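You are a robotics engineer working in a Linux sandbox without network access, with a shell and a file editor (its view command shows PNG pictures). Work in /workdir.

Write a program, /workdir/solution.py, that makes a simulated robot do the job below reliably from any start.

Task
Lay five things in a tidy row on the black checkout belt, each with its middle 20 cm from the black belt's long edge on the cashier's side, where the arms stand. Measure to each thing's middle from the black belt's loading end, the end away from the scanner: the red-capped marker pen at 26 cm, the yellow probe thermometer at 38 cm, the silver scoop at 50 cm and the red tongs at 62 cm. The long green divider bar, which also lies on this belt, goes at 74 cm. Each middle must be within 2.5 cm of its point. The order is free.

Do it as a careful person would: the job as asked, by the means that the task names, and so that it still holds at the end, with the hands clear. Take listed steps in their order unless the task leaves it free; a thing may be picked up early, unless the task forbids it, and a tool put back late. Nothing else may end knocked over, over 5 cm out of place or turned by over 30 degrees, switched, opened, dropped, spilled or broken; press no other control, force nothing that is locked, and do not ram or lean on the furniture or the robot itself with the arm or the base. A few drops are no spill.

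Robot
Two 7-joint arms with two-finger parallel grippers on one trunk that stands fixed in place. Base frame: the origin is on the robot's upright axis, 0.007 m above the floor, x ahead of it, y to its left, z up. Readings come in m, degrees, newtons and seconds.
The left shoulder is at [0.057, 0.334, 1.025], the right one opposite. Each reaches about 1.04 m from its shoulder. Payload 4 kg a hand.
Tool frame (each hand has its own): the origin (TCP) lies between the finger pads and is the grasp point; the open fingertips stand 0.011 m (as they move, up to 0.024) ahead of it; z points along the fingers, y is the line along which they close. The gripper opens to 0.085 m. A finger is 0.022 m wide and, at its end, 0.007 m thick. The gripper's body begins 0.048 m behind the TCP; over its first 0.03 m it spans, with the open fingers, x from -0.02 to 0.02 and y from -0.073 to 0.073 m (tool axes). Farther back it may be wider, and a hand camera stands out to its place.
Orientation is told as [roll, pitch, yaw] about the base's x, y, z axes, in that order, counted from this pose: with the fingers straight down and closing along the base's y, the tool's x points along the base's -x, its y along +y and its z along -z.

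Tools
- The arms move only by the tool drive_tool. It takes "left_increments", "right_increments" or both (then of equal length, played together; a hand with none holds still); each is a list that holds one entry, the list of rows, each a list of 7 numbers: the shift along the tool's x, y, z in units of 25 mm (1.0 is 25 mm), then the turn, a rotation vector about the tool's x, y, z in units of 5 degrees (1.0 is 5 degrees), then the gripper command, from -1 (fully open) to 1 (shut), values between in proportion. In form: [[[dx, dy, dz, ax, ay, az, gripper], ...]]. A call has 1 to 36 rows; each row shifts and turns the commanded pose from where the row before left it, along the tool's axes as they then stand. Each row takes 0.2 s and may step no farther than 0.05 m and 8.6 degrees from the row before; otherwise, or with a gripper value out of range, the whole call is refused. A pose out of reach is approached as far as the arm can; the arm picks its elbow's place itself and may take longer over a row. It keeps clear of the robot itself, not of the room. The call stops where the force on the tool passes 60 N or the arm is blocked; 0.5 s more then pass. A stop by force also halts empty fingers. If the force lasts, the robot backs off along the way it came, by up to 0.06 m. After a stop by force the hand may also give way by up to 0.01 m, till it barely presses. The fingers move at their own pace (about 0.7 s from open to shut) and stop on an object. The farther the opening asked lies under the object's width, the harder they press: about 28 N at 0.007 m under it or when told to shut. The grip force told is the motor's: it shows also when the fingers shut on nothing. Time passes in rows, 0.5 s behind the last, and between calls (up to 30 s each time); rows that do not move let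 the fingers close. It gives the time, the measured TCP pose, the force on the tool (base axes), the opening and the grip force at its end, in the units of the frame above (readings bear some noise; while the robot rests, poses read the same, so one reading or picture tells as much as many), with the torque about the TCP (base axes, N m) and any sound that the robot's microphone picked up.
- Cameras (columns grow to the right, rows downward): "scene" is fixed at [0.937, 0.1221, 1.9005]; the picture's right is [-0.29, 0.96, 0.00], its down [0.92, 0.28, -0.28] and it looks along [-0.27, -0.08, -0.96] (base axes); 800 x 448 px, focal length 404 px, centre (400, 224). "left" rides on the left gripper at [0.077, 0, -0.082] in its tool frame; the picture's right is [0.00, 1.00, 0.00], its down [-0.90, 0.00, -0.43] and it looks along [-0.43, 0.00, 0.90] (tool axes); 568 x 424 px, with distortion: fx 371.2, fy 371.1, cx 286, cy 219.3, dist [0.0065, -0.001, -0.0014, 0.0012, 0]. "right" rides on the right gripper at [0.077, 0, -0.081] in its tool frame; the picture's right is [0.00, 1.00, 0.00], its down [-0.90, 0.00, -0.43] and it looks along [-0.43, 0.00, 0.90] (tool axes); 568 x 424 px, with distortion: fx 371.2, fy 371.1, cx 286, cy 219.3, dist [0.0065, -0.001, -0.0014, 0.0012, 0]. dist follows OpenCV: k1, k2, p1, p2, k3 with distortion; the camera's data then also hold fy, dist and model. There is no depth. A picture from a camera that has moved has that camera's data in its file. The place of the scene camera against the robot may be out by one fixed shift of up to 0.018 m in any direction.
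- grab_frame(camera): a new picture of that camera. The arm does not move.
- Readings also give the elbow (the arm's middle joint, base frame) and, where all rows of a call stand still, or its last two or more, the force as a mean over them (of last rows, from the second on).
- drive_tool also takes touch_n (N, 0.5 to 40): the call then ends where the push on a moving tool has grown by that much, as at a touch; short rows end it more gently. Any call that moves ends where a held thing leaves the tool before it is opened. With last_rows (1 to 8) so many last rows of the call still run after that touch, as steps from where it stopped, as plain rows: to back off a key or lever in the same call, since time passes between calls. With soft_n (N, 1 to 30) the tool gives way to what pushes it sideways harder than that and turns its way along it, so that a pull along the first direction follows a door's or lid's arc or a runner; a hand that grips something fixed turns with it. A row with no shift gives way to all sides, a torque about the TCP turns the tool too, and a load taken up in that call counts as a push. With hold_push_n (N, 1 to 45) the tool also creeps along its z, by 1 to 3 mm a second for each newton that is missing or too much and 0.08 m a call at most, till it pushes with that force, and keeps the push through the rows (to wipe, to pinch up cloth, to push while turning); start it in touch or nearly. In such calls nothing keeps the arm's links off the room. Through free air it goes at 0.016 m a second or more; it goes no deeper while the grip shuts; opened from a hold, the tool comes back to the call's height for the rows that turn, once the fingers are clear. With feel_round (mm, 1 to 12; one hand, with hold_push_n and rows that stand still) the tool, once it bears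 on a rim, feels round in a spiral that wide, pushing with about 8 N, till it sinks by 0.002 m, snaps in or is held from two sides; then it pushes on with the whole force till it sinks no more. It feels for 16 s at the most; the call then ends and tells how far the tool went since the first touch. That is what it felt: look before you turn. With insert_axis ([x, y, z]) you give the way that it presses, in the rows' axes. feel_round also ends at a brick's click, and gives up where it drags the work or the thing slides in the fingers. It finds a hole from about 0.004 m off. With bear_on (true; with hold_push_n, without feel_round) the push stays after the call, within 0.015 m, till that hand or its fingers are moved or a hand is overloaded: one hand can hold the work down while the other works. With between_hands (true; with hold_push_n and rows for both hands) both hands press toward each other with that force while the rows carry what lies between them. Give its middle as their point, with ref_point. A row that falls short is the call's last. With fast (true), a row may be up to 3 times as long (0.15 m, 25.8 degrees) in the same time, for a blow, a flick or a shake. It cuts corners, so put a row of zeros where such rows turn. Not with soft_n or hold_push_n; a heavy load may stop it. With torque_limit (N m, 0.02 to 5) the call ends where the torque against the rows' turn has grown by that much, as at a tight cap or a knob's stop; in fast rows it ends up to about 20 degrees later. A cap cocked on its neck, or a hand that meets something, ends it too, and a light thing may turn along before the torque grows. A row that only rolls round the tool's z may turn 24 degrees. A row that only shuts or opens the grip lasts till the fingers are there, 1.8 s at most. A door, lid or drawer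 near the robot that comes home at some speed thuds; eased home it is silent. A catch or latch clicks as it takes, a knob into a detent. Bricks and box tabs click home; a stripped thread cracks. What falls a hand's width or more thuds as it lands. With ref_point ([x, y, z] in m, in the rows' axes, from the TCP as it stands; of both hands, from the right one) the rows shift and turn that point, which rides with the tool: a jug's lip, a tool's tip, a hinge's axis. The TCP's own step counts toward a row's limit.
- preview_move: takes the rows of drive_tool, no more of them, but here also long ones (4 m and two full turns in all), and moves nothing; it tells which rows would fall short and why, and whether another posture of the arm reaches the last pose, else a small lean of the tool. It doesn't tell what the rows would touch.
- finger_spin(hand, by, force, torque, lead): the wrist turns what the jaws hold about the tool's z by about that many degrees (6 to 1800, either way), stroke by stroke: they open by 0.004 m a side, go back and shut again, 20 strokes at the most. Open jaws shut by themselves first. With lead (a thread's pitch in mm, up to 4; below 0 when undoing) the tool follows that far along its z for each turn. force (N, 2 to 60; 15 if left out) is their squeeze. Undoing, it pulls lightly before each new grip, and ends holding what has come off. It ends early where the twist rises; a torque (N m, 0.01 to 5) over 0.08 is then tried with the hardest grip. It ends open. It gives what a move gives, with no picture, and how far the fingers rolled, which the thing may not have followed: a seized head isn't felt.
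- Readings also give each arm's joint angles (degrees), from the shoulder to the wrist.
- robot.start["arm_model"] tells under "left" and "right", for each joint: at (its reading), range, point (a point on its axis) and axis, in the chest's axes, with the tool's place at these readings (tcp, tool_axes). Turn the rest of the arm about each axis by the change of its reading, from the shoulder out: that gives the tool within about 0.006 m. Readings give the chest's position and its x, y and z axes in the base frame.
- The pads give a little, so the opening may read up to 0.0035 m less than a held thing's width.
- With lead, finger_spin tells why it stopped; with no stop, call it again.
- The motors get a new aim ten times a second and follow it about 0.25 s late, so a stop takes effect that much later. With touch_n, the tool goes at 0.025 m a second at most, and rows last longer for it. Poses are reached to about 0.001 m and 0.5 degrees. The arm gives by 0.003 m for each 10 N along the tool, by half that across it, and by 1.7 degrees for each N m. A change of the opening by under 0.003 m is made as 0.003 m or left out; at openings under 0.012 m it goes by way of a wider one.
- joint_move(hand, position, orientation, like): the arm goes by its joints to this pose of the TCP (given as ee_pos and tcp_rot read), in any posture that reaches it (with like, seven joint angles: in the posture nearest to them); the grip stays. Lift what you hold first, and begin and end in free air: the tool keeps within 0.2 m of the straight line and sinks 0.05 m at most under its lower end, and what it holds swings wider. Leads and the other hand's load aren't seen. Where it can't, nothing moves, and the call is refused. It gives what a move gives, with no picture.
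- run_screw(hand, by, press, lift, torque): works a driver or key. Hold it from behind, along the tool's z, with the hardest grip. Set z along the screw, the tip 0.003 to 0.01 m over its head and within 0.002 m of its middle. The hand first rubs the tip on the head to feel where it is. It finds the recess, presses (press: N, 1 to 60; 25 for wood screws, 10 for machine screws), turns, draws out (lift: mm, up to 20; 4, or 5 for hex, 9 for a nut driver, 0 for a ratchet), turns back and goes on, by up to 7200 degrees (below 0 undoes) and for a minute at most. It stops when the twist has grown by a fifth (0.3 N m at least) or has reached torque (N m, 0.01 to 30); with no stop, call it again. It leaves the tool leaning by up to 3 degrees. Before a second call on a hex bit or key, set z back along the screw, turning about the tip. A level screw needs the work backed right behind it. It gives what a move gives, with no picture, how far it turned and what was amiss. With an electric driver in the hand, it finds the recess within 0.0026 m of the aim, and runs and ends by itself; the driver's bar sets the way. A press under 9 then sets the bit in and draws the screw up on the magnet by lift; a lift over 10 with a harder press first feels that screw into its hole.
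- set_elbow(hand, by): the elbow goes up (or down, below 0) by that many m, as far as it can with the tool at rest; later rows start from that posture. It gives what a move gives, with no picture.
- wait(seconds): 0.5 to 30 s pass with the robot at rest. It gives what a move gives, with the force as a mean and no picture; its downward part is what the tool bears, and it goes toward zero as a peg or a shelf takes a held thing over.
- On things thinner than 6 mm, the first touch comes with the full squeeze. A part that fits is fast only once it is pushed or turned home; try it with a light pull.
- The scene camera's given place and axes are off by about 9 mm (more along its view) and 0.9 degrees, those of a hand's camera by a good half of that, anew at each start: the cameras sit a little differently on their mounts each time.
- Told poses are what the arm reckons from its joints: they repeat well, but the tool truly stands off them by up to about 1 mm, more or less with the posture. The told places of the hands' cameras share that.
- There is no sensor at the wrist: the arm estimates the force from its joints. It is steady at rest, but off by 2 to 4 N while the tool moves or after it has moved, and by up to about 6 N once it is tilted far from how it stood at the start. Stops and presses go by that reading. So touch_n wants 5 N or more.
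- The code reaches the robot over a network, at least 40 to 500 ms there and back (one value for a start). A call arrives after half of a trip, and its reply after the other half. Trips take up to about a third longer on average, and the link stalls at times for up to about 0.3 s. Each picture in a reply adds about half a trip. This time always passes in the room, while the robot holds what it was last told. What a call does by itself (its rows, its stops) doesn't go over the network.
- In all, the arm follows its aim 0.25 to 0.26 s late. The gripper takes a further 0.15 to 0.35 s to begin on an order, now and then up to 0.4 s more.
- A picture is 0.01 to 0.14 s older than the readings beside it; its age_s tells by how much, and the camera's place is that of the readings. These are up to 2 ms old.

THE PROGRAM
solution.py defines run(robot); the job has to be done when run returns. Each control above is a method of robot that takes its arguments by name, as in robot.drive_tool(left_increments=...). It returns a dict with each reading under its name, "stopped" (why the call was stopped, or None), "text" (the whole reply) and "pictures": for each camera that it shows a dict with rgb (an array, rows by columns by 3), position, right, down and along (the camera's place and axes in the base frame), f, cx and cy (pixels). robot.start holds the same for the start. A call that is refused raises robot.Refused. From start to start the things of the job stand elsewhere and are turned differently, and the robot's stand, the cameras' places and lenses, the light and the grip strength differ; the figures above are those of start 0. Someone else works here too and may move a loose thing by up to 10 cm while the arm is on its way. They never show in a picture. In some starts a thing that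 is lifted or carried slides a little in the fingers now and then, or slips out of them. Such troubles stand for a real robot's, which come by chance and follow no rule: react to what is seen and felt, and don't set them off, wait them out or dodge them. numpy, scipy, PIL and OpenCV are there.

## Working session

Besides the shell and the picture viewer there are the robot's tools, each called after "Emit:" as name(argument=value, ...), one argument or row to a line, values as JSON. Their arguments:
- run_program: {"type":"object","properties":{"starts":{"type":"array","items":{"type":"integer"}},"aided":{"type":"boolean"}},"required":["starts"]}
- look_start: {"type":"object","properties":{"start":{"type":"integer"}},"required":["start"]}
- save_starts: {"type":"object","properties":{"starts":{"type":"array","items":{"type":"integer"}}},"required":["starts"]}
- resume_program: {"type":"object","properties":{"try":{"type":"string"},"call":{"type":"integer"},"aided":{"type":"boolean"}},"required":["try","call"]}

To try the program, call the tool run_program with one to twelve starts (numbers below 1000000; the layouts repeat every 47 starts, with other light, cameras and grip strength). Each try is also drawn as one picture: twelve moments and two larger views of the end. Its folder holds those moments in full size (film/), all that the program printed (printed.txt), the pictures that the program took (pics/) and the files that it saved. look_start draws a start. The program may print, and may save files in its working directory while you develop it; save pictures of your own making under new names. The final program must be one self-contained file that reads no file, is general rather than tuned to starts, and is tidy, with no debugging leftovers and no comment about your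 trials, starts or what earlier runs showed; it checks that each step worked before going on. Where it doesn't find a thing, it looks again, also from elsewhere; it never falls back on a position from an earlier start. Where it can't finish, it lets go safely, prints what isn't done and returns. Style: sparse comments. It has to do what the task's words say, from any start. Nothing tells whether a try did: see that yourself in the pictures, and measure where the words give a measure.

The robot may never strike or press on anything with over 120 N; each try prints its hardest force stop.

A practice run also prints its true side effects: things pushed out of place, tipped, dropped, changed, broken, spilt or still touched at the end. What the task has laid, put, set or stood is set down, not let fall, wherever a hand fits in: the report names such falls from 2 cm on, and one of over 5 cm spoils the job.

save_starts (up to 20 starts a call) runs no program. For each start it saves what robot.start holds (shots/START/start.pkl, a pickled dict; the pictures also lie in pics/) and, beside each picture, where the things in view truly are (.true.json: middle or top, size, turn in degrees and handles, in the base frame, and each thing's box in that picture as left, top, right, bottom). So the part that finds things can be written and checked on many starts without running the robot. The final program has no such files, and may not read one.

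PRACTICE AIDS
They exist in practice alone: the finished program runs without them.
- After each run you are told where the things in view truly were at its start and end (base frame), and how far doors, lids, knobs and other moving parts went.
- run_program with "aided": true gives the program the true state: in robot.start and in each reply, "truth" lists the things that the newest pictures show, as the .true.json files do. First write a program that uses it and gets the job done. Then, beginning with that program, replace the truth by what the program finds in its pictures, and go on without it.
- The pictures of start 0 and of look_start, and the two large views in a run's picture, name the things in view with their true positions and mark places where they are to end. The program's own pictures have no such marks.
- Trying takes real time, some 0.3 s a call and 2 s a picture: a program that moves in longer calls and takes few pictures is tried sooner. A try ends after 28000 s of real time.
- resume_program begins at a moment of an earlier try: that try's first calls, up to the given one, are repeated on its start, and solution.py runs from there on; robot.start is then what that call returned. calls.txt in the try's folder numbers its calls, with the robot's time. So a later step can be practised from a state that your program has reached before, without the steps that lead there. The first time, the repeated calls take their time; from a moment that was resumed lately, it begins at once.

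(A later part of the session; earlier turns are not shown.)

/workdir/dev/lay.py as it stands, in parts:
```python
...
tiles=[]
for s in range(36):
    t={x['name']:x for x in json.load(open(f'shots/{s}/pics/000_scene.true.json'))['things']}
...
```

```bash
cd /workdir; sed -e 's/for s in range(36):/for s in list(range(36,48))+[67,81,82,128]:/' -e '/^cv2.imwrite/d' dev/lay.py > dev/lay2.py; python3 dev/lay2.py; python3 -c "
import cv2,numpy as np
ims=[cv2.resize(cv2.imread(f'shots/{s}/pics/000_scene.png'),(400,224),interpolation=cv2.INTER_AREA) for s in list(range(36,48))+[67,81,82,128]]
cv2.imwrite('dev/o.png',np.vstack([np.hstack(ims[i:i+4]) for i in range(0,16,4)]))"
```

```text
36 [0.817 0.292 0.879] 2.0 mar(0.37,0.14) pro(0.52,0.22) flo(0.63,0.23) ton(0.77,0.15) div(0.97,0.23) 152.5 -138.9 [0.322 0.194 1.2  ] [ 0.329 -0.554  1.16 ]
37 [0.842 0.253 0.878] 1.0 mar(0.31,0.11) pro(0.42,0.15) flo(0.61,0.21) ton(0.73,0.14) div(0.93,0.32) 151.3 -132.4 [0.422 0.182 1.128] [ 0.309 -0.576  1.175]
38 [0.802 0.03  0.892] -3.0 mar(0.56,0.25) pro(0.69,0.20) flo(0.78,0.19) ton(0.95,0.21) div(1.21,0.24) 148.4 154.2 [0.434 0.15  1.089] [ 0.399 -0.229  1.135]
39 [0.831 0.067 0.887] -7.0 mar(0.67,0.38) pro(0.72,0.23) flo(0.79,0.24) ton(0.96,0.36) div(1.27,0.18) 147.9 146.7 [0.346 0.149 1.176] [ 0.391 -0.242  1.144]
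40 [0.758 0.331 0.883] 7.0 mar(0.43,0.15) pro(0.55,0.10) flo(0.66,0.12) ton(0.75,0.14) div(1.18,0.23) 129.1 141.4 [0.368 0.275 1.137] [ 0.441 -0.13   1.114]
41 [0.839 0.185 0.895] -4.0 mar(0.36,0.19) pro(0.55,0.28) flo(0.63,0.40) ton(0.78,0.25) div(1.11,0.27) 146.8 152.1 [0.349 0.139 1.184] [ 0.325 -0.19   1.215]
42 [0.792 0.24  0.889] 5.0 mar(0.44,0.24) pro(0.50,0.20) flo(0.59,0.36) ton(0.67,0.24) div(1.02,0.22) 150.2 148.6 [0.432 0.158 1.147] [ 0.342 -0.156  1.193]
43 [0.854 0.241 0.875] -3.0 mar(0.38,0.36) pro(0.50,0.39) flo(0.58,0.14) ton(0.69,0.22) div(1.03,0.23) 148.9 149.7 [0.34  0.161 1.198] [ 0.338 -0.166  1.188]
44 [0.324 0.814 0.883] 49.0 mar(0.51,0.30) pro(0.57,0.37) flo(0.67,0.14) ton(0.78,0.15) div(1.13,0.25) -167.5 132.2 [0.373 0.395 1.191] [0.376 0.021 1.08 ]
45 [0.779 0.325 0.885] 4.0 mar(0.53,0.15) pro(0.60,0.14) flo(0.71,0.14) ton(0.86,0.16) div(1.04,0.20) 161.0 141.7 [0.396 0.234 1.174] [ 0.455 -0.064  1.082]
46 [0.81  0.223 0.884] -1.0 mar(0.42,0.13) pro(0.54,0.26) flo(0.70,0.34) ton(0.83,0.25) div(0.90,0.32) 148.4 -132.9 [0.409 0.209 1.137] [ 0.312 -0.573  1.189]
47 [0.802 0.292 0.895] 2.0 mar(0.43,0.29) pro(0.52,0.21) flo(0.60,0.23) ton(0.79,0.24) div(0.89,0.30) 153.4 147.1 [0.396 0.234 1.183] [ 0.423 -0.18   1.119]
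67 [0.804 0.338 0.888] 1.0 mar(0.63,0.24) pro(0.76,0.25) flo(0.86,0.15) ton(0.96,0.26) div(1.09,0.28) 167.1 136.3 [0.38  0.26  1.123] [ 0.374 -0.042  1.085]
81 [ 0.817 -0.191  0.894] 179.0 mar(0.58,0.39) pro(0.63,0.27) flo(0.70,0.30) ton(0.83,0.29) div(1.05,0.29) gum(0.16,0.38) 152.2 149.9 [0.409 0.209 1.119] [ 0.336 -0.17   1.221]
82 [0.417 0.718 0.887] 43.0 mar(0.59,0.08) pro(0.66,0.17) flo(0.82,0.15) ton(0.94,0.30) div(1.12,0.22) -147.9 133.6 [0.349 0.501 1.155] [0.376 0.005 1.151]
128 [ 0.817 -0.191  0.884] 179.0 mar(0.58,0.39) pro(0.63,0.27) flo(0.70,0.30) ton(0.83,0.29) div(1.05,0.29) 142.4 146.3 [0.436 0.145 1.105] [ 0.437 -0.144  1.121]
```

View /workdir/dev/o.png

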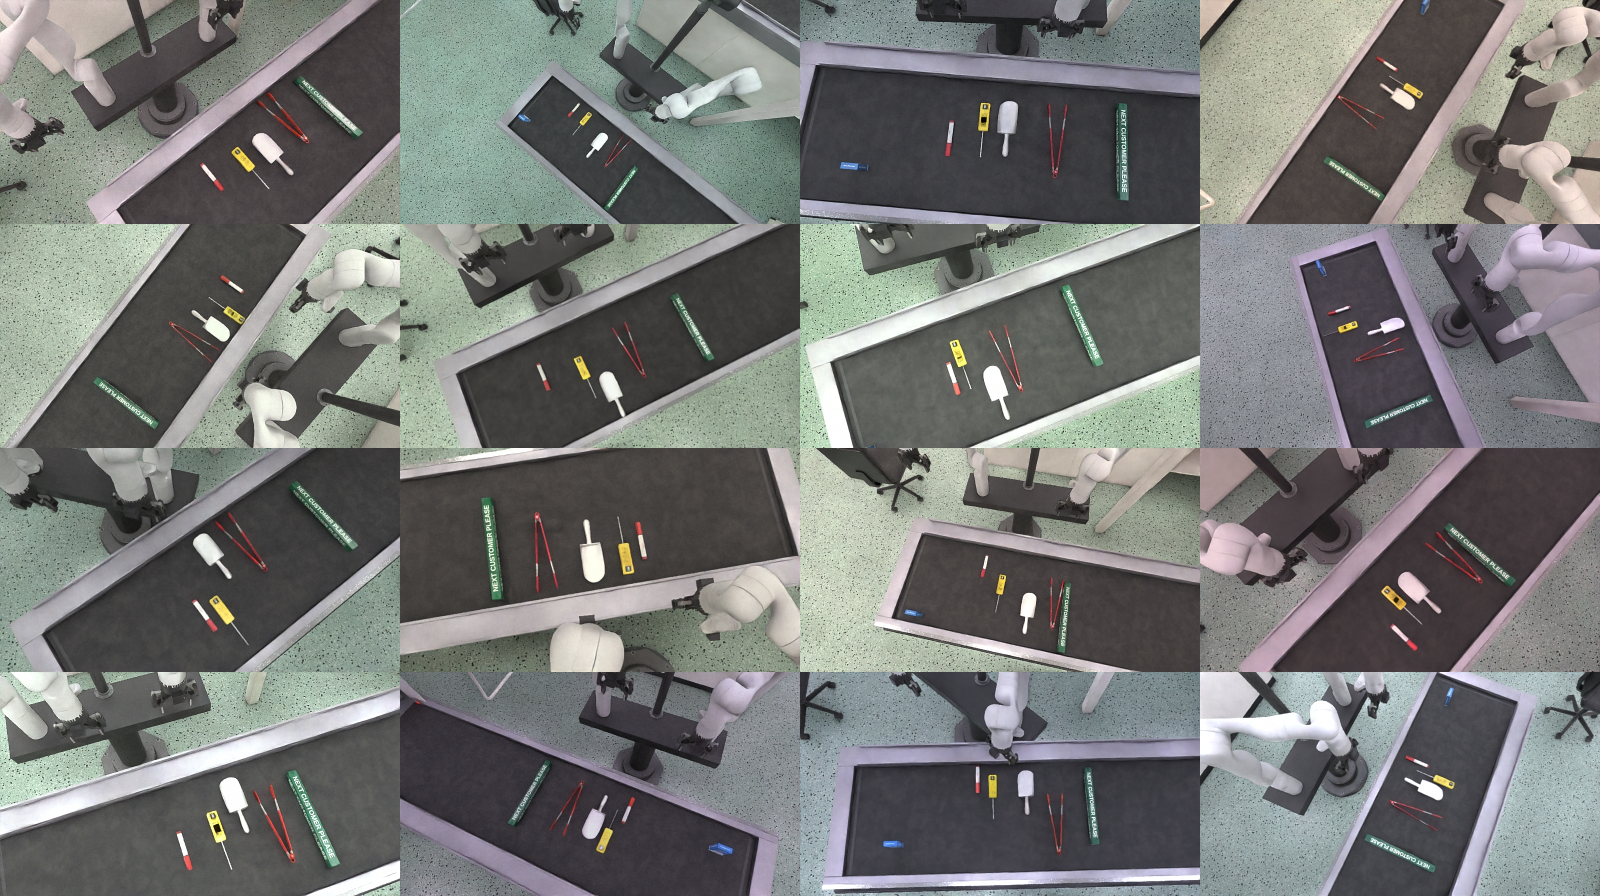

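```bash
cd /workdir; cat > dev/explib.py <<'E'
import numpy as np, pickle, time
from scipy.spatial.transform import Rotation as Rot
R0=np.diag([-1.,1,-1])
def rot_of(rpy): return Rot.from_euler('xyz',rpy,degrees=True).as_matrix()@R0
def rpy_of(R): return Rot.from_matrix(R@R0).as_euler('xyz',degrees=True)
def att(yaw,tilt):
    a,t=np.radians([yaw,tilt]);h=np.array([np.cos(a),np.sin(a),0]);Z=np.array([0,0,1.])
    z=h*np.sin(t)-Z*np.cos(t);x=h*np.cos(t)+Z*np.sin(t)
    return np.column_stack([x,np.cross(z,x),z])
class B:
    def __init__(s,robot): s.r=robot;s.s=robot.start;s.log=[];s.g={'left':-1,'right':-1}
    def pose(s,h): return np.array(s.s[h+'_ee_pos']),rot_of(s.s[h+'_tcp_rot'])
    def rep(s,h,tag): print(tag,h,'t',s.s['time_s'],s.s[h+'_ee_pos'],s.s[h+'_tcp_rot'],'F',s.s[h+'_contact_force'],'w',s.s[h+'_gripper_width'],s.s[h+'_grip_force'],s.s[h+'_joint angles'],s.s['stopped'],list(s.s.get('pictures',{})))
    def go(s,h,p,R=None,g=None,step=.04,extra=0,**kw):
        p0,Ra=s.pose(h);R=Ra if R is None else R
        if g is not None:s.g[h]=g
        rv=Rot.from_matrix(Ra.T@R).as_rotvec();d=np.array(p)-p0
        n=int(max(1,np.ceil(np.linalg.norm(d)/step),np.ceil(np.degrees(np.linalg.norm(rv))/8)))
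        rows=[[*((Ra@Rot.from_rotvec(rv*i/n).as_matrix()).T@d/n/.025),*(np.degrees(rv)/n/5),s.g[h]] for i in range(n)]+[[0]*6+[s.g[h]]]*extra
        s.s=s.r.drive_tool(**{h+'_increments':[[[float(x) for x in r] for r in rows]]},**kw);s.rep(h,'go %s'%np.round(p,4));return s.s
    def snap(s,c,tag=''):
        o=s.r.grab_frame(camera=c);s.log.append((tag,c,o['pictures'][c],{k:v for k,v in s.s.items() if k!='pictures'},o.get('truth')));return o
    def save(s): pickle.dump(s.log,open('log.pkl','wb'))
E
cat dev/explib.py > solution.py; cat >> solution.py <<'E'
def run(robot):
    b=B(robot)
    T={t['name']:t for t in robot.start['truth']} if isinstance(robot.start['truth'],list) else print(robot.start['truth'])
    try:
        for h in ('left','right'):
            p,R=b.pose(h);q=list(b.s[h+'_joint angles']);q[6]-=180*np.sign(q[6])
            b.s=robot.joint_move(hand=h,position=[.55,.35 if h=='left' else -.35,1.2],orientation=[float(x) for x in rpy_of(att(0,25))],like=[float(x) for x in q]);b.rep(h,'jm')
        print(b.s['text'])
        o=b.snap('right');print(o['text']);print(o.keys())
        b.go('right',[.72,-.45,1.2],att(2,30));print(b.s['text']);b.snap('right')
        b.go('right',[.72,-.05,1.2],att(2,35));b.snap('right')
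        b.go('left',[.72,.4,1.2],att(2,30));b.snap('left')
        b.go('left',[.6,.8,1.25],att(60,60));b.snap('left')
        b.go('right',[.6,-.45,1.0],att(2,25));b.snap('right')
        b.go('right',[.7,-.3,.93],att(2,25),g=1,extra=4);b.snap('right');b.snap('scene')
        b.go('right',[.7,-.3,.88],step=.003,touch_n=6);print(b.s['text'])
        b.s=robot.wait(seconds=.5);b.rep('right','wait')
        b.go('right',[.7,-.3,.96],att(2,25),g=0)
        b.go('right',[.80,-.094,1.0],att(2,40),g=0);b.snap('right')
        b.go('right',[.853,-.094,.93],att(2,40),g=0);b.snap('right')
        b.go('right',[.853,-.094,.903],att(2,40),g=0,touch_n=8);b.snap('right')
        print(robot.preview_move(right_increments=[[[0,0,20,0,0,0,0]]]))
    finally: b.save()
E
```

```text
(no output)
```

Emit:
run_program(
  starts=[0],
  aided=true,
)

```text
start 0: the program ran to its end; ended at 49 s after 26 calls; force stops 0; side effects: none; picture: runs/006_start0/film.png
truly, at the start (base frame, m): marker pen middle [0.853, -0.094, 0.887], turned 2.0 degrees; lane six belt top [0.802, 0.292, 0.878], turned -88.0 degrees; probe thermometer middle [0.765, -0.01, 0.888], turned 2.0 degrees; flour scoop middle [0.78, 0.074, 0.899], turned 2.0 degrees; tongs middle [0.783, 0.266, 0.893], turned -178.0 degrees; divider bar middle [0.841, 0.363, 0.895], turned 2.0 degrees; thermometer key middle [0.678, -0.012, 0.902], slid to -0.0 (shut 0.0, open 0.004)
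truly, at the end (base frame, m): marker pen middle [0.853, -0.094, 0.887], turned 2.0 degrees; lane six belt top [0.802, 0.292, 0.878], turned -88.0 degrees; probe thermometer middle [0.765, -0.01, 0.888], turned 2.0 degrees; flour scoop middle [0.78, 0.074, 0.899], turned 2.0 degrees; tongs middle [0.783, 0.266, 0.893], turned -178.0 degrees; divider bar middle [0.841, 0.363, 0.895], turned 2.0 degrees; thermometer key middle [0.678, -0.012, 0.902], slid to -0.0 (shut 0.0, open 0.004); gum pack middle [0.949, -0.475, 0.921], turned -88.0 degrees
truly, parts that move: thermometer key slides from 0 (shut) to 4 (open) mm: -0 at the start, -0 to -0 on the way, -0 at the end
 as much as was asked; the commanded pose now lies on the row's line, as far along as the tool got
wait right t 41.1 [0.7004, -0.3, 0.9049] [0.0, 25.1, -178.2] F [1.7, 0.7, 0.1] w 0.0 22.7 [6.4, 36.5, 5.8, 88.1, -6.1, 30.6, 3.9] None []
go [ 0.7  -0.3   0.96] right t 42.3 [0.7, -0.3002, 0.9594] [0.2, 24.8, -177.7] F [0.5, 1.3, -0.8] w 0.0425 0.2 [6.6, 32.8, 6.3, 83.3, -5.3, 39.4, 3.6] None []
go [ 0.8   -0.094  1.   ] right t 44.9 [0.8003, -0.0957, 1.0019] [-0.4, 40.2, -178.4] F [1.0, 1.2, -0.8] w 0.0425 0.1 [31.2, 43.3, 17.8, 65.0, 1.3, 34.7, -21.5] None []
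go [ 0.853 -0.094  0.93 ] right t 46.5 [0.8539, -0.0936, 0.9315] [-0.5, 40.2, -178.5] F [0.7, 0.4, -0.2] w 0.0425 0.1 [27.5, 54.2, 16.1, 55.9, -0.1, 32.5, -20.8] None []
go [ 0.853 -0.094  0.903] right t 48.7 [0.8521, -0.0942, 0.9029] [0.3, 40.0, -177.5] F [1.3, 0.9, 1.7] w 0.0425 0.4 [27.7, 55.8, 16.1, 58.0, 0.1, 29.2, -20.8] None []
{'stopped': None, 'text': 'right hand would fall short: row 1 (row 1: joint 4 at its end (1 is at the shoulder); short by 0.336 m and 0.0 degrees; no clear posture reaches the last pose from here)', 'right hand would fall short': 'row 1 (row 1: joint 4 at its end (1 is at the shoulder); short by 0.336 m and 0.0 degrees; no clear posture reaches the last pose from here)', 'truth': [{'name': 'marker pen', 'centre': [0.853, -0.094, 0.887], 'size': [0.135, 0.02, 0.018], 'yaw': 2.0, 'tilt': 0, 'foot_top_z': [0.878, 0.896]}, {'name': 'lane six belt', 'top': [0.802, 0.292, 0.878], 'size': [1.4, 0.44], 'yaw': -88.0}, {'name': 'probe thermometer', 'centre': [0.765, -0.01, 0.888], 'size': [0.21, 0.038, 0.02], 'yaw': 2.0, 'tilt': 0, 'foot_top_z': [0.878, 0.898]}, {'name': 'flour scoop', 'centre': [0.78, 0.074, 0.899], 'size': [0.219, 0.075, 0.041], 'yaw': 2.0, 'tilt': 0, 'foot_top_z': [0.878, 0.919], 'handles': [[0.845, 0.077, 0.903]]}, {'name': 'tongs', 'centre': [0.783, 0.266, 0.893], 'size': [0.269, 0.045, 0.03], 'yaw': -178.0, 'tilt': 0, 'foot_top_z': [0.878, 0.908], 'handles': [[0.815, 0.282, 0.893]]}, {'name': 'divider bar', 'centre': [0.841, 0.363, 0.895], 'size': [0.36, 0.034, 0.034], 'yaw': 2.0, 'tilt': 0, 'foot_top_z': [0.878, 0.912]}, {'name': 'thermometer key', 'centre': [0.678, -0.012, 0.902], 'handles': [[0.678, -0.012, 0.906]], 'moves': 'slides', 'axis': [0.0, 0.0, -1.0], 'now': -0.0, 'shut_open': [0.0, 0.004]}, {'name': 'gum pack', 'centre':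 [0.949, -0.475, 0.921], 'size': [0.06, 0.022, 0.085], 'yaw': -88.0, 'tilt': 0, 'foot_top_z': [0.878, 0.963]}], 'pictures': {}}
```

```bash
cd /workdir; cut -c1-330 runs/006_start0/printed.txt | grep -v -E "^(left_|chest|right_(torque|elbow|joint|grip))" | head -60; ls runs/006_start0 runs/006_start0/pics; cat > dev/sheet.py <<'E'
import sys,cv2,numpy as np,glob,os
def sheet(files,out,cols=3,size=(568,424)):
    ims=[]
    for f in files:
        im=cv2.resize(cv2.imread(f),size,interpolation=cv2.INTER_AREA);cv2.putText(im,os.path.basename(f),(5,15),0,.5,(0,255,255),1);ims.append(im)
    while len(ims)%cols: ims.append(np.zeros_like(ims[0]))
    cv2.imwrite(out,np.vstack([np.hstack(ims[i:i+cols]) for i in range(0,len(ims),cols)]))
if __name__=='__main__':
    cols=int(sys.argv[1]);w=min(568,1704//cols)
    sheet(sys.argv[2:],'dev/o.png',cols,(w,w*424//568))
E
python3 dev/sheet.py 3 runs/006_start0/pics/*.png
```

```text
jm left t 9.5 [0.5504, 0.3499, 1.1999] [-0.1, 24.8, 179.7] F [-0.8, -0.7, -2.4] w 0.0853 0.0 [-55.9, 19.5, -77.3, 74.8, 26.6, 76.4, -17.0] None []
jm right t 17.5 [0.5499, -0.3496, 1.2001] [0.4, 24.8, -179.8] F [1.2, 1.7, -1.0] w 0.0853 0.0 [1.2, 6.5, 4.9, 76.5, -1.8, 72.2, 3.8] None []
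time_s: 17.5
right_ee_pos: [0.5499, -0.3496, 1.2001]
right_tcp_rot: [0.4, 24.8, -179.8]
right_contact_force: [1.2, 1.7, -1.0]
taken
dict_keys(['stopped', 'text', 'taken', 'truth', 'pictures'])
go [ 0.72 -0.45  1.2 ] right t 20.3 [0.7197, -0.4493, 1.2014] [-0.3, 30.3, -178.2] F [1.1, 0.0, -1.9] w 0.0853 0.1 [-13.4, 30.9, 1.9, 43.9, -9.9, 76.3, 16.6] None []
time_s: 20.3
right_ee_pos: [0.7197, -0.4493, 1.2014]
right_tcp_rot: [-0.3, 30.3, -178.2]
right_contact_force: [1.1, 0.0, -1.9]
right joints allow a turn about the tool's z of: [200.0, -170.0]
go [ 0.72 -0.05  1.2 ] right t 23.3 [0.7202, -0.0508, 1.1995] [0.1, 34.9, -178.1] F [0.7, -0.4, -0.6] w 0.0853 0.0 [31.9, 37.3, 7.4, 35.2, 10.2, 75.9, -25.1] None []
go [0.72 0.4  1.2 ] left t 25.3 [0.7199, 0.4017, 1.2003] [0.0, 29.7, -177.7] F [-0.7, -1.5, -1.0] w 0.0853 0.1 [-29.4, 38.8, -62.8, 45.0, 43.9, 81.6, -14.2] None []
go [0.6  0.8  1.25] left t 28.6 [0.5995, 0.7991, 1.2496] [1.1, 60.1, -119.1] F [0.8, -2.9, 0.9] w 0.0853 0.0 [-53.7, 26.0, -39.2, 69.7, 65.9, 49.8, -62.4] None []
go [ 0.6  -0.45  1.  ] right t 32.8 [0.6006, -0.4497, 0.9991] [0.1, 24.9, -177.6] F [0.5, 0.4, -0.7] w 0.0853 0.0 [-16.4, 20.4, 0.9, 95.8, -12.7, 40.8, 27.4] None []
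go [ 0.7  -0.3   0.93] right t 36.4 [0.7002, -0.3018, 0.9304] [0.1, 25.1, -178.2] F [0.9, 0.8, -0.6] w 0.0 22.4 [6.4, 34.6, 6.2, 86.2, -5.9, 34.4, 3.8] None []
go [ 0.7  -0.3   0.88] right t 40.0 [0.7003, -0.3, 0.9049] [0.1, 25.1, -178.2] F [1.9, 0.5, 0.1] w 0.0 22.7 [6.4, 36.5, 5.8, 88.1, -6.1, 30.6, 3.9] stopped in row 11 (right hand): the force on the tool changed by as much as was asked; the commanded pose now lies on the row's line, as far along as the tool got []
time_s: 40.0
right_ee_pos: [0.7003, -0.3, 0.9049]
right_tcp_rot: [0.1, 25.1, -178.2]
right_contact_force: [1.9, 0.5, 0.1]
right joints allow a turn about the tool's z of: [220.0, -220.0]
stopped in row 11 (right hand): the force on the tool changed by as much as was asked; the commanded pose now lies on the row's line, as far along as the tool got
wait right t 41.1 [0.7004, -0.3, 0.9049] [0.0, 25.1, -178.2] F [1.7, 0.7, 0.1] w 0.0 22.7 [6.4, 36.5, 5.8, 88.1, -6.1, 30.6, 3.9] None []
go [ 0.7  -0.3   0.96] right t 42.3 [0.7, -0.3002, 0.9594] [0.2, 24.8, -177.7] F [0.5, 1.3, -0.8] w 0.0425 0.2 [6.6, 32.8, 6.3, 83.3, -5.3, 39.4, 3.6] None []
go [ 0.8   -0.094  1.   ] right t 44.9 [0.8003, -0.0957, 1.0019] [-0.4, 40.2, -178.4] F [1.0, 1.2, -0.8] w 0.0425 0.1 [31.2, 43.3, 17.8, 65.0, 1.3, 34.7, -21.5] None []
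go [ 0.853 -0.094  0.93 ] right t 46.5 [0.8539, -0.0936, 0.9315] [-0.5, 40.2, -178.5] F [0.7, 0.4, -0.2] w 0.0425 0.1 [27.5, 54.2, 16.1, 55.9, -0.1, 32.5, -20.8] None []
go [ 0.853 -0.094  0.903] right t 48.7 [0.8521, -0.0942, 0.9029] [0.3, 40.0, -177.5] F [1.3, 0.9, 1.7] w 0.0425 0.4 [27.7, 55.8, 16.1, 58.0, 0.1, 29.2, -20.8] None []
{'stopped': None, 'text': 'right hand would fall short: row 1 (row 1: joint 4 at its end (1 is at the shoulder); short by 0.336 m and 0.0 degrees; no clear posture reaches the last pose from here)', 'right hand would fall short': 'row 1 (row 1: joint 4 at its end (1 is at the shoulder); short by 0.336 m and 0.0 degrees; no clear
runs/006_start0:
calls.txt
film
film.png
log.pkl
pics
printed.txt
solution.py

runs/006_start0/pics:
000_left.json
000_left.png
000_right.json
000_right.png
000_scene.json
000_scene.png
005_right.json
005_right.png
007_right.json
007_right.png
010_right.json
010_right.png
012_left.json
012_left.png
015_left.json
015_left.png
017_right.json
017_right.png
020_right.json
020_right.png
021_scene.json
021_scene.png
027_right.json
027_right.png
029_right.json
029_right.png
032_right.json
032_right.png
```

View /workdir/dev/o.png

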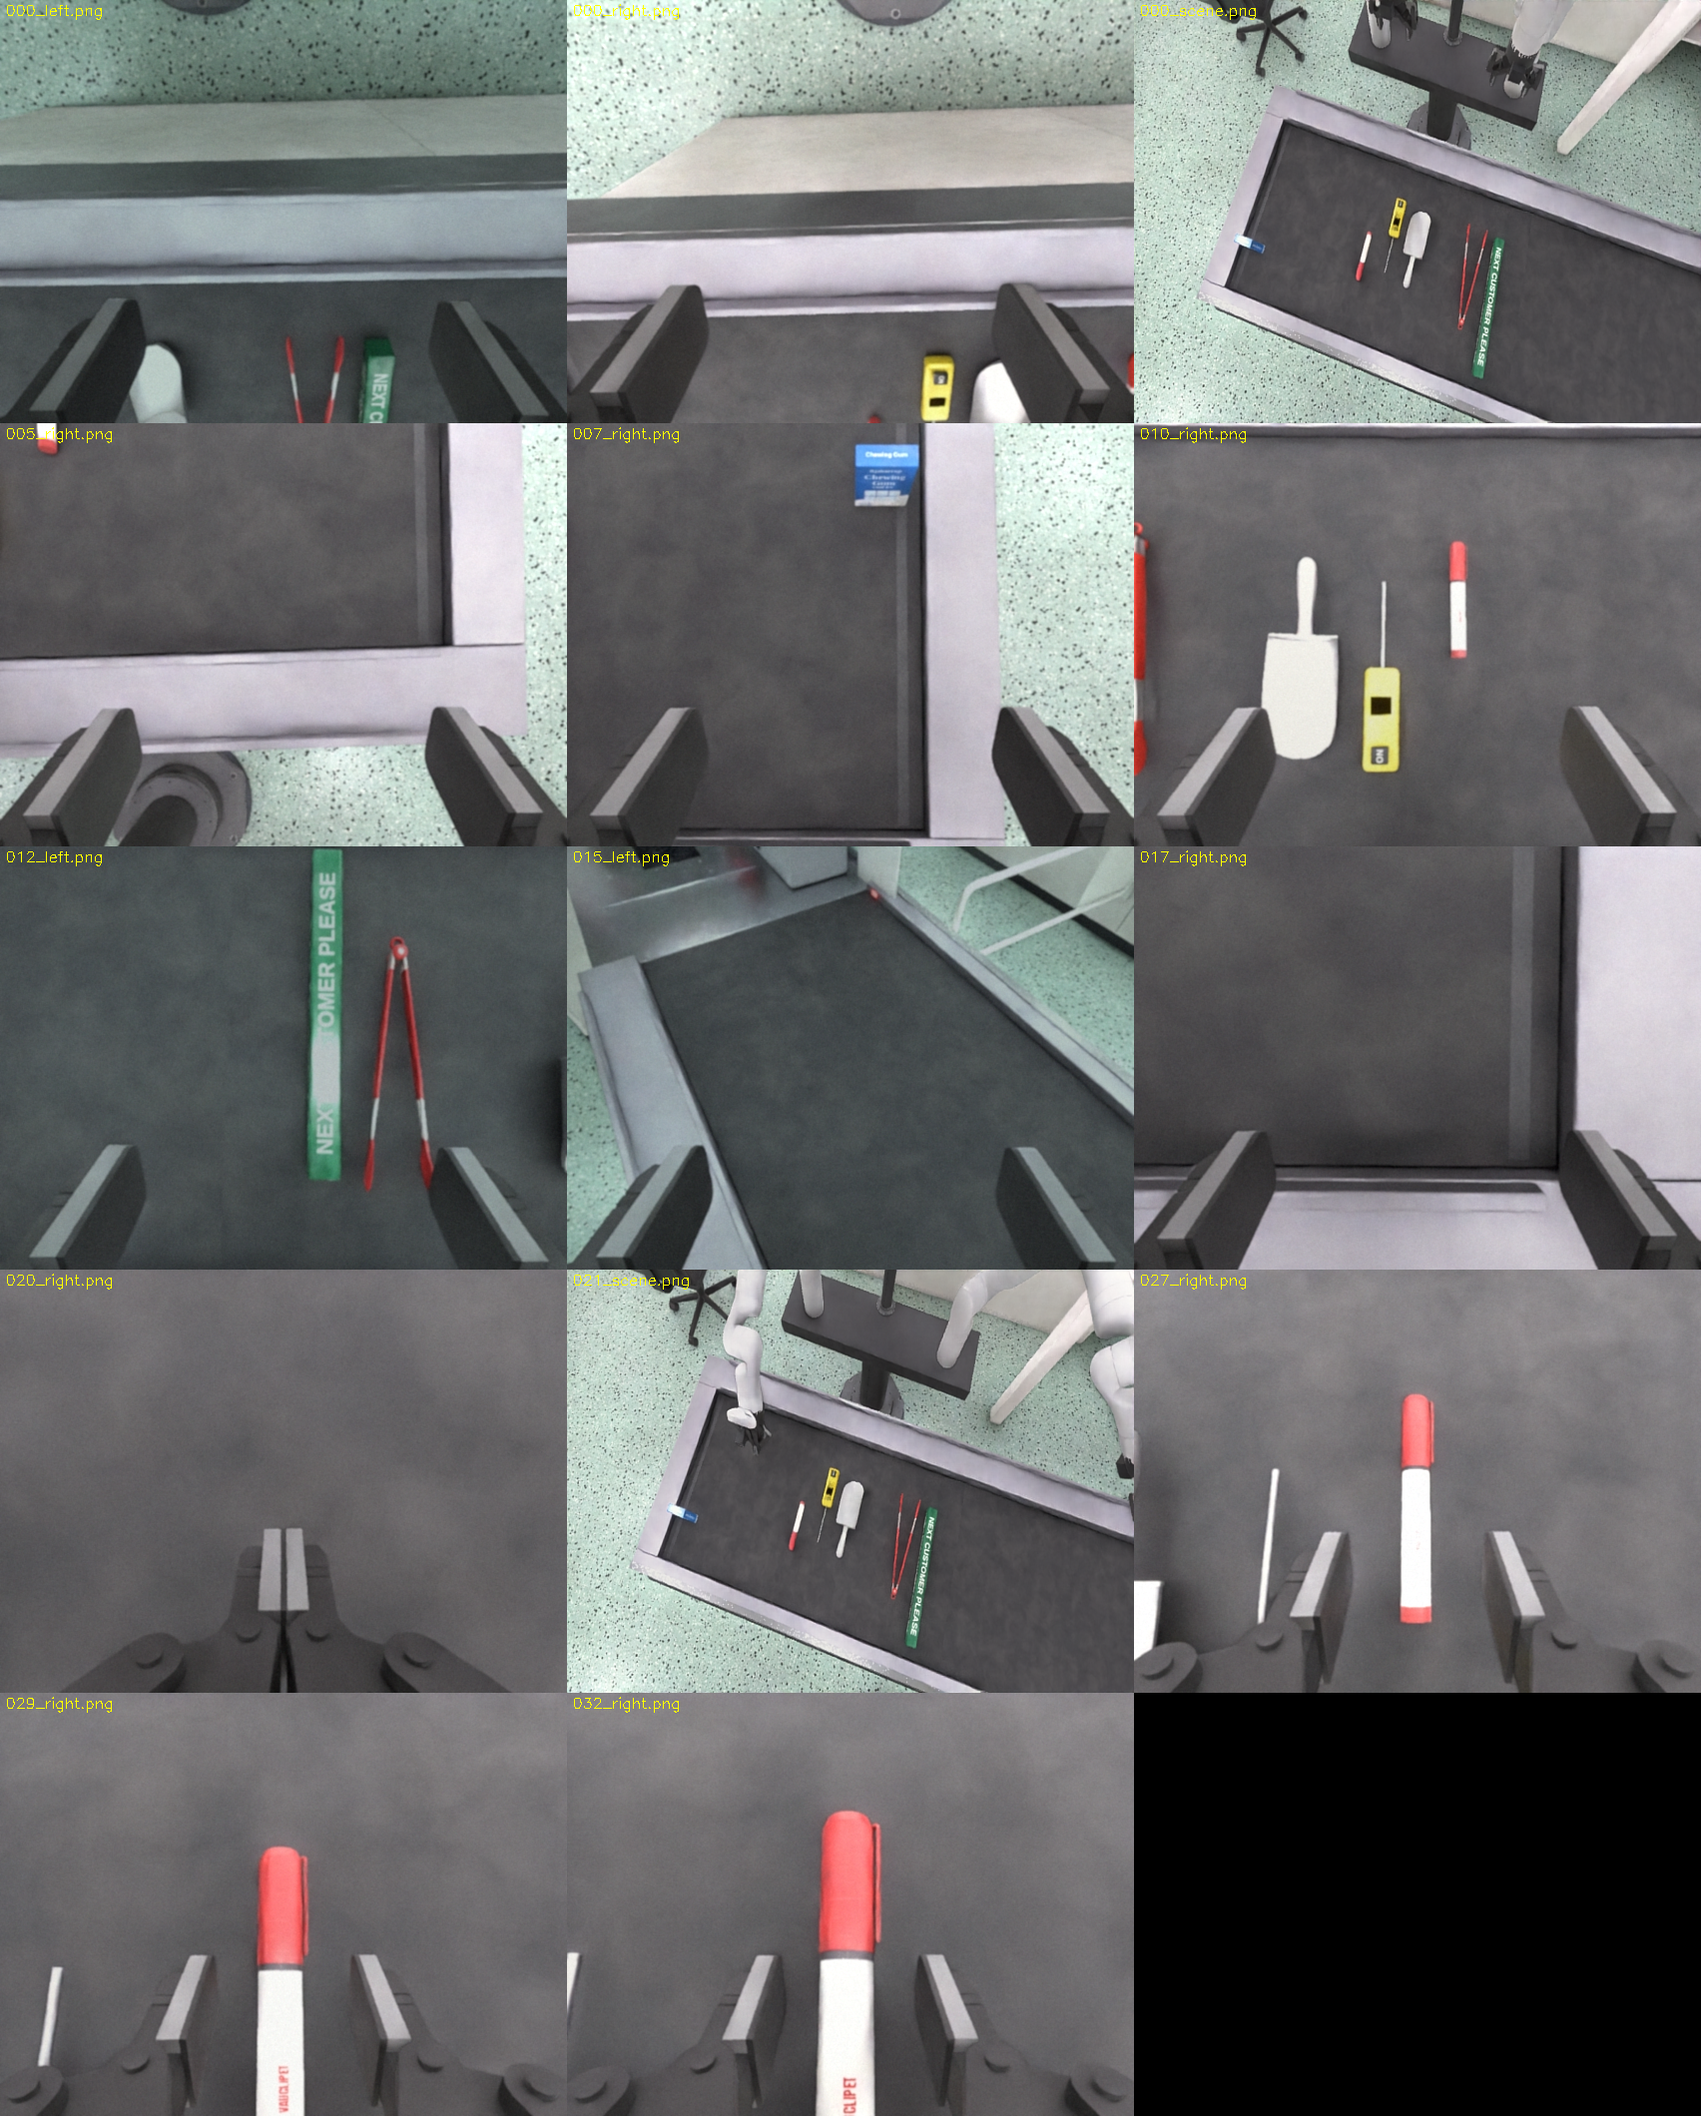

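```bash
cd /workdir; cat > dev/fing.py <<'E'
import pickle,numpy as np,cv2,sys
sys.path.insert(0,'dev')
from explib import *
np.set_printoptions(precision=4,suppress=True,linewidth=200)
L=pickle.load(open('runs/006_start0/log.pkl','rb'))
def proj(p,P):
    Q=(np.asarray(P)-p['position'])@np.column_stack([p['right'],p['down'],p['along']])
    K=np.array([[p['f'],0,p['cx']],[0,p.get('fy',p['f']),p['cy']],[0,0,1]])
    return cv2.projectPoints(Q.reshape(-1,3),np.zeros(3),np.zeros(3),K,np.array(p.get('dist',np.zeros(5))))[0].reshape(-1,2)
out=[]
for i,e in ((1,.011),(4,.011),(7,.024),(9,.0215)):
    tag,c,p,s,t=L[i];T=np.array(s[c+'_ee_pos']);R=rot_of(s[c+'_tcp_rot']);w=s[c+'_gripper_width']/2
    print(c,(p['position']-T)@R,p['along']@R,p['right']@R)
    im=cv2.resize(p['rgb'][...,::-1],None,fx=3,fy=3,interpolation=cv2.INTER_CUBIC)
    im=cv2.convertScaleAbs(im,alpha=1.4)
    for sg in(1,-1):
        C=np.array([[x,sg*y,z] for x in(-.011,.011) for y in(w,w+.007) for z in(e,e-.0375)])
        U=(proj(p,T+C@R.T)+.5)*3-.5
        for a in range(8):
            for b in (1,2,4):
                if not a&b: cv2.line(im,tuple(U[a].round().astype(int)),tuple(U[a|b].round().astype(int)),(0,255,0),1)
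    out.append(im[720:])
cv2.imwrite('dev/o.png',np.vstack([out[0],out[1],np.hstack([out[2][:,500:1200],out[3][:,350:1354]])]))
for s in range(6):
    d=pickle.load(open(f'shots/{s}/start.pkl','rb'))
    for c in('left','right'):
        p=d['pictures'][c];T=np.array(d[c+'_ee_pos']);R=rot_of(d[c+'_tcp_rot']);print(s,c,(p['position']-T)@R,p['along']@R,p['right']@R,p['f'],p['cx'],p['cy'],p['dist'],p['rgb'].shape)
E
python3 dev/fing.py
```

```text
right [ 0.0767  0.0002 -0.0805] [-0.4306 -0.001   0.9026] [-0.0006  1.      0.0008]
left [ 0.0769 -0.0009 -0.0819] [-0.4291 -0.0028  0.9033] [-0.0009  1.      0.0026]Traceback (most recent call last):
  File "/workdir/dev/fing.py", line 12, in <module>
    tag,c,p,s,t=L[i];T=np.array(s[c+'_ee_pos']);R=rot_of(s[c+'_tcp_rot']);w=s[c+'_gripper_width']/2
                                ~^^^^^^^^^^^^^
KeyError: 'scene_ee_pos'
```

View /workdir/dev/o.png

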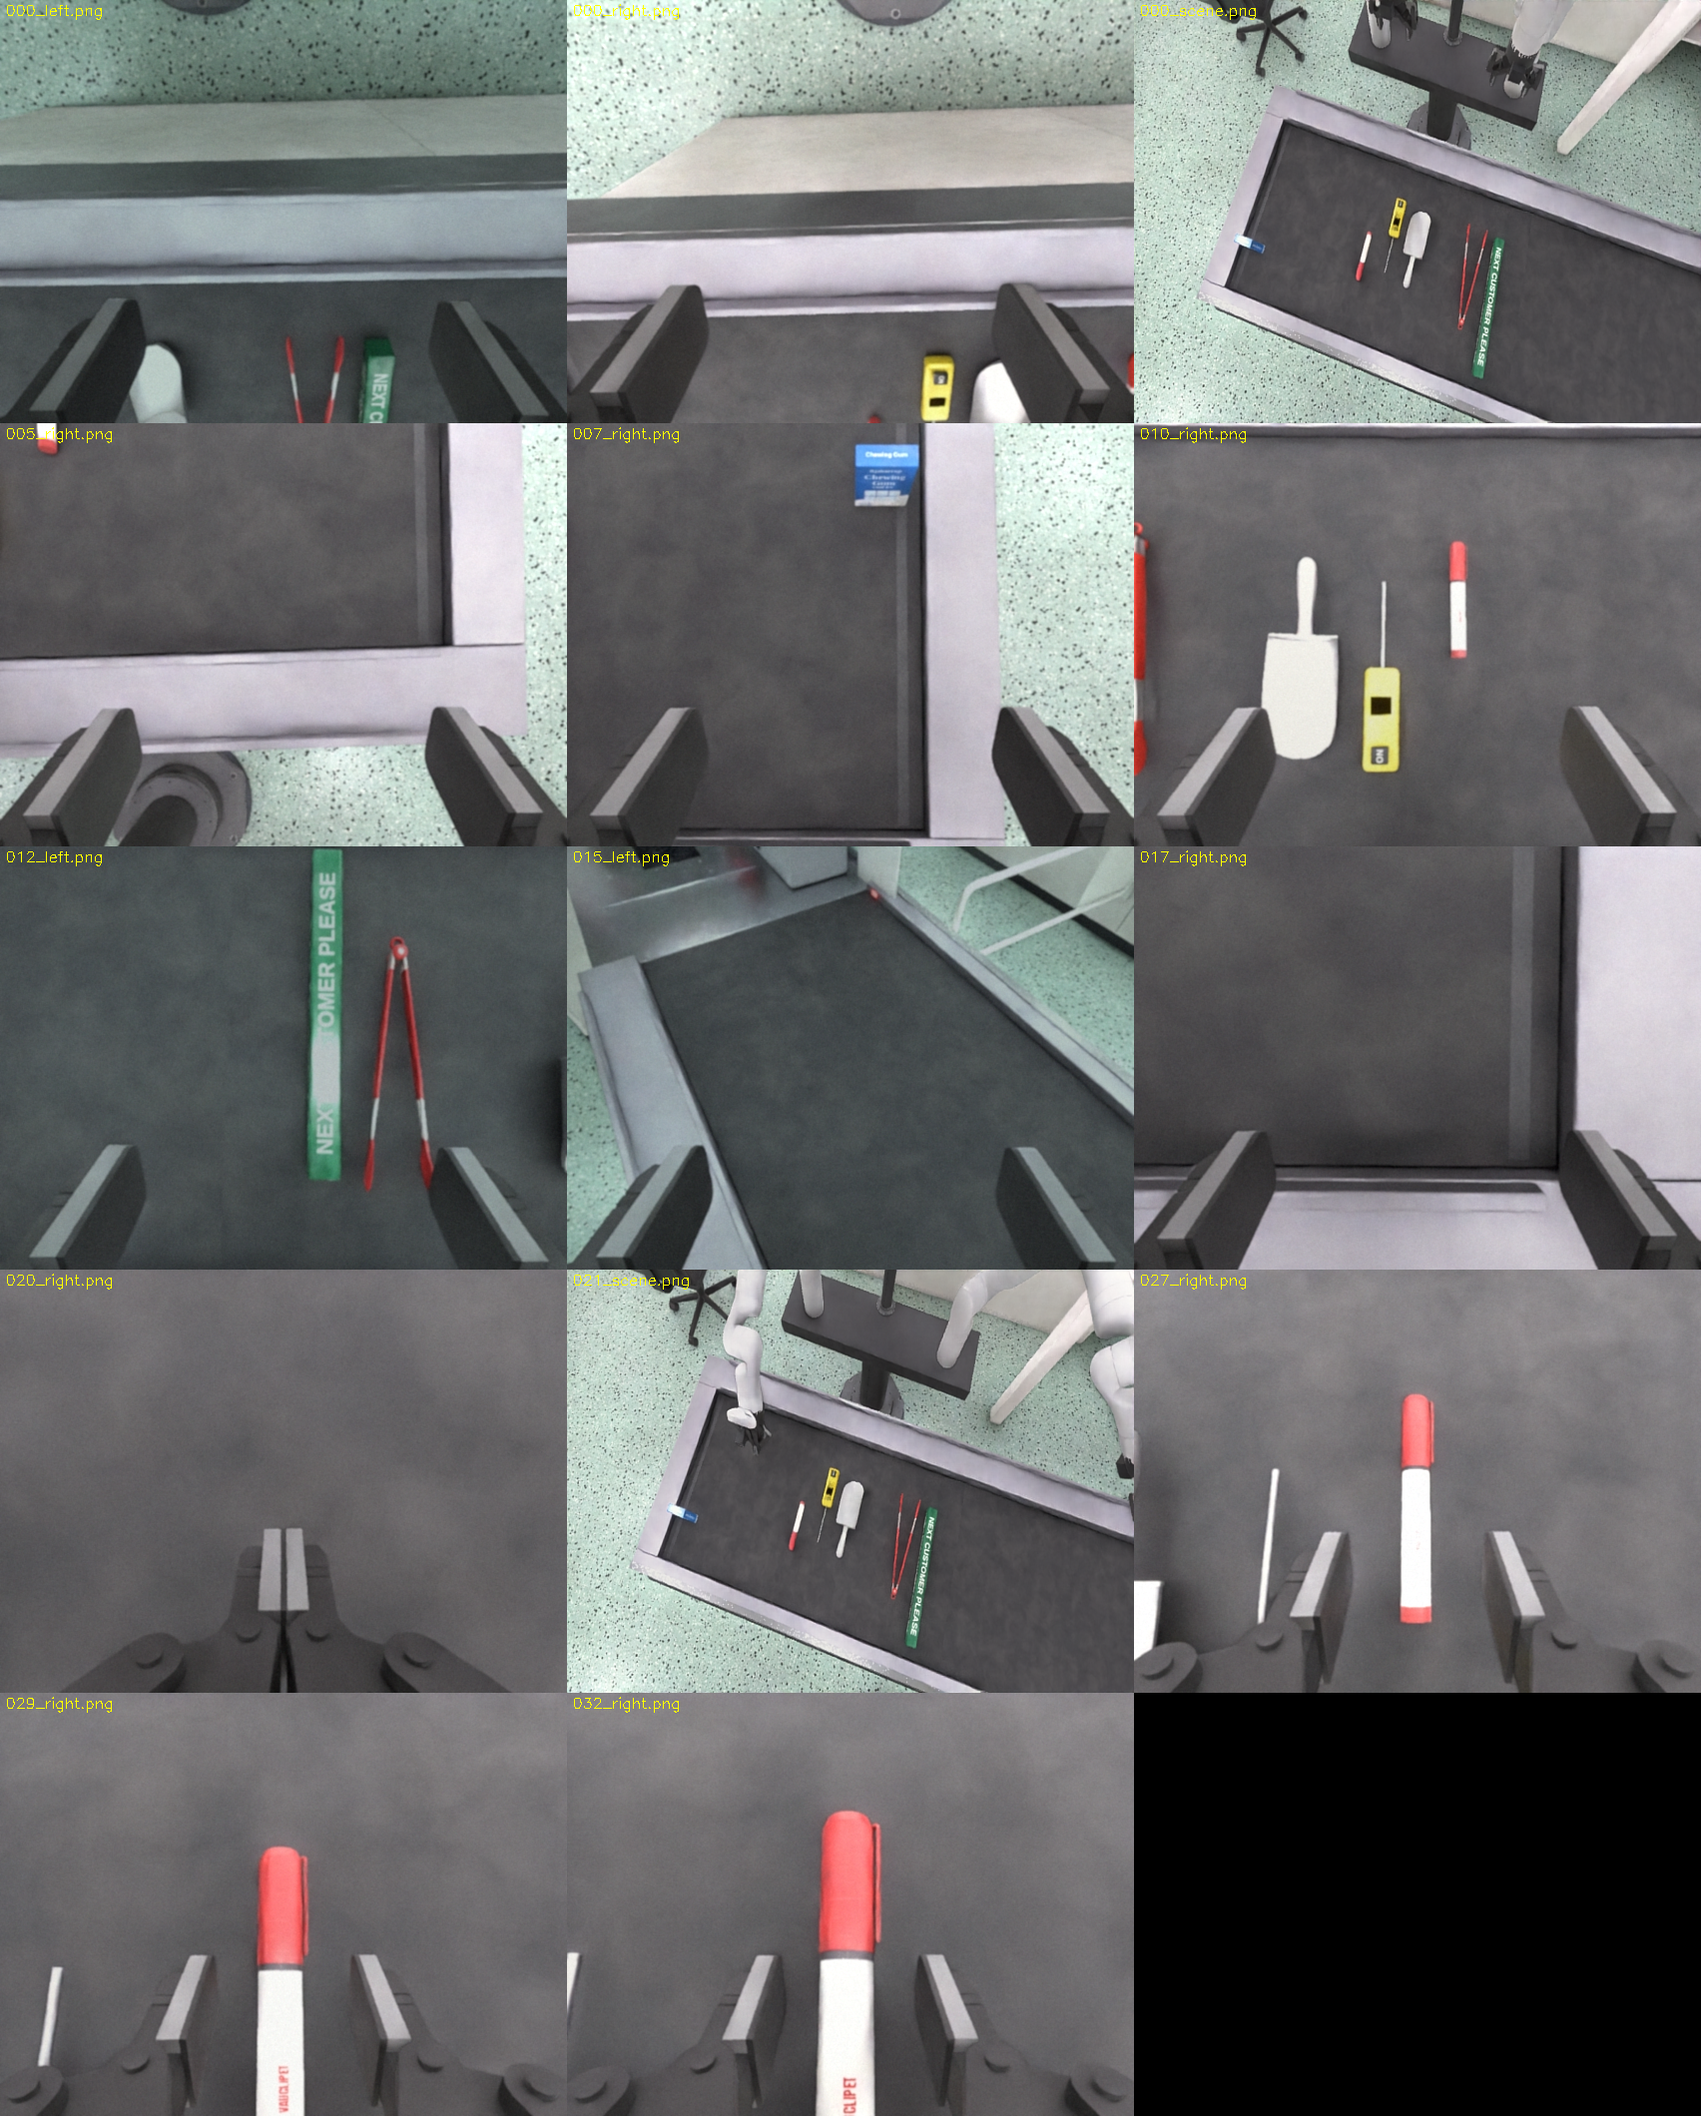

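```bash
cd /workdir; rm dev/o.png; sed -i 's/((1,.011),(4,.011),(7,.024),(9,.0215))/((2,.011),(3,.011),(6,.024),(8,.0215))/' dev/fing.py; python3 dev/fing.py && python3 -c "
import cv2;i=cv2.imread('dev/o.png');cv2.imwrite('dev/o.png',cv2.resize(i,None,fx=.66,fy=.66,interpolation=cv2.INTER_AREA))"
```

```text
right [ 0.0766 -0.0008 -0.0816] [-0.4297 -0.0014  0.9029] [-0.0011  1.      0.0012]
left [ 0.077   0.0002 -0.0826] [-0.4266 -0.0013  0.9045] [-0.0015  1.0001  0.0007]
right [ 0.0769 -0.001  -0.0811] [-0.4299 -0.0012  0.9029] [-0.002   0.9999  0.0003]
right [ 0.0768  0.0003 -0.0808] [-0.431   0.001   0.9024] [-0.002   0.9999 -0.002 ]
0 left [ 0.0773 -0.0002 -0.0823] [-0.4309 -0.0011  0.9024] [-0.0022  1.      0.0002] 371.2 286.0 219.3 [ 0.0065 -0.001  -0.0014  0.0012  0.    ] (424, 568, 3)
0 right [ 0.0765 -0.     -0.0804] [-0.4305  0.0002  0.9026] [-0.0013  1.     -0.0007] 371.2 286.0 219.3 [ 0.0065 -0.001  -0.0014  0.0012  0.    ] (424, 568, 3)
1 left [ 0.0772 -0.0004 -0.0822] [-0.4302 -0.0005  0.9028] [-0.0001  1.      0.0005] 371.2 286.0 219.3 [ 0.0065 -0.001  -0.0014  0.0012  0.    ] (424, 568, 3)
1 right [ 0.077  -0.     -0.0806] [-0.4298 -0.0004  0.9029] [0.0001 1.     0.0007] 371.2 286.0 219.3 [ 0.0065 -0.001  -0.0014  0.0012  0.    ] (424, 568, 3)
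2 left [ 0.0769 -0.0002 -0.0822] [-0.4308  0.0001  0.9026] [0.0001 1.     0.    ] 371.2 286.0 219.3 [ 0.0065 -0.001  -0.0014  0.0012  0.    ] (424, 568, 3)
2 right [ 0.0762  0.0001 -0.0809] [-0.4307  0.0003  0.9025] [ 0.      1.     -0.0003] 371.2 286.0 219.3 [ 0.0065 -0.001  -0.0014  0.0012  0.    ] (424, 568, 3)
3 left [ 0.0773  0.     -0.0818] [-0.4312 -0.0001  0.9023] [-0.0018  1.     -0.0008] 371.2 286.0 219.3 [ 0.0065 -0.001  -0.0014  0.0012  0.    ] (424, 568, 3)
3 right [ 0.0764  0.     -0.0808] [-0.431  -0.001   0.9024] [-0.0028  1.     -0.0002] 371.2 286.0 219.3 [ 0.0065 -0.001  -0.0014  0.0012  0.    ] (424, 568, 3)
4 left [ 0.0775 -0.0002 -0.0822] [-0.4301 -0.0013  0.9028] [-0.0003  1.      0.0013] 371.2 286.0 219.3 [ 0.0065 -0.001  -0.0014  0.0012  0.    ] (424, 568, 3)
4 right [ 0.0767  0.     -0.0811] [-0.4303 -0.0002  0.9027] [0.0001 1.     0.0003] 371.2 286.0 219.3 [ 0.0065 -0.001  -0.0014  0.0012  0.    ] (424, 568, 3)
5 left [ 0.0774  0.0001 -0.0819] [-0.4316 -0.001   0.902 ] [-0.0006  1.      0.0007] 371.2 286.0 219.3 [ 0.0065 -0.001  -0.0014  0.0012  0.    ] (424, 568, 3)
5 right [ 0.0766  0.0002 -0.0808] [-0.4315 -0.0005  0.9021] [-0.0014  1.     -0.0003] 371.2 286.0 219.3 [ 0.0065 -0.001  -0.0014  0.0012  0.    ] (424, 568, 3)
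```

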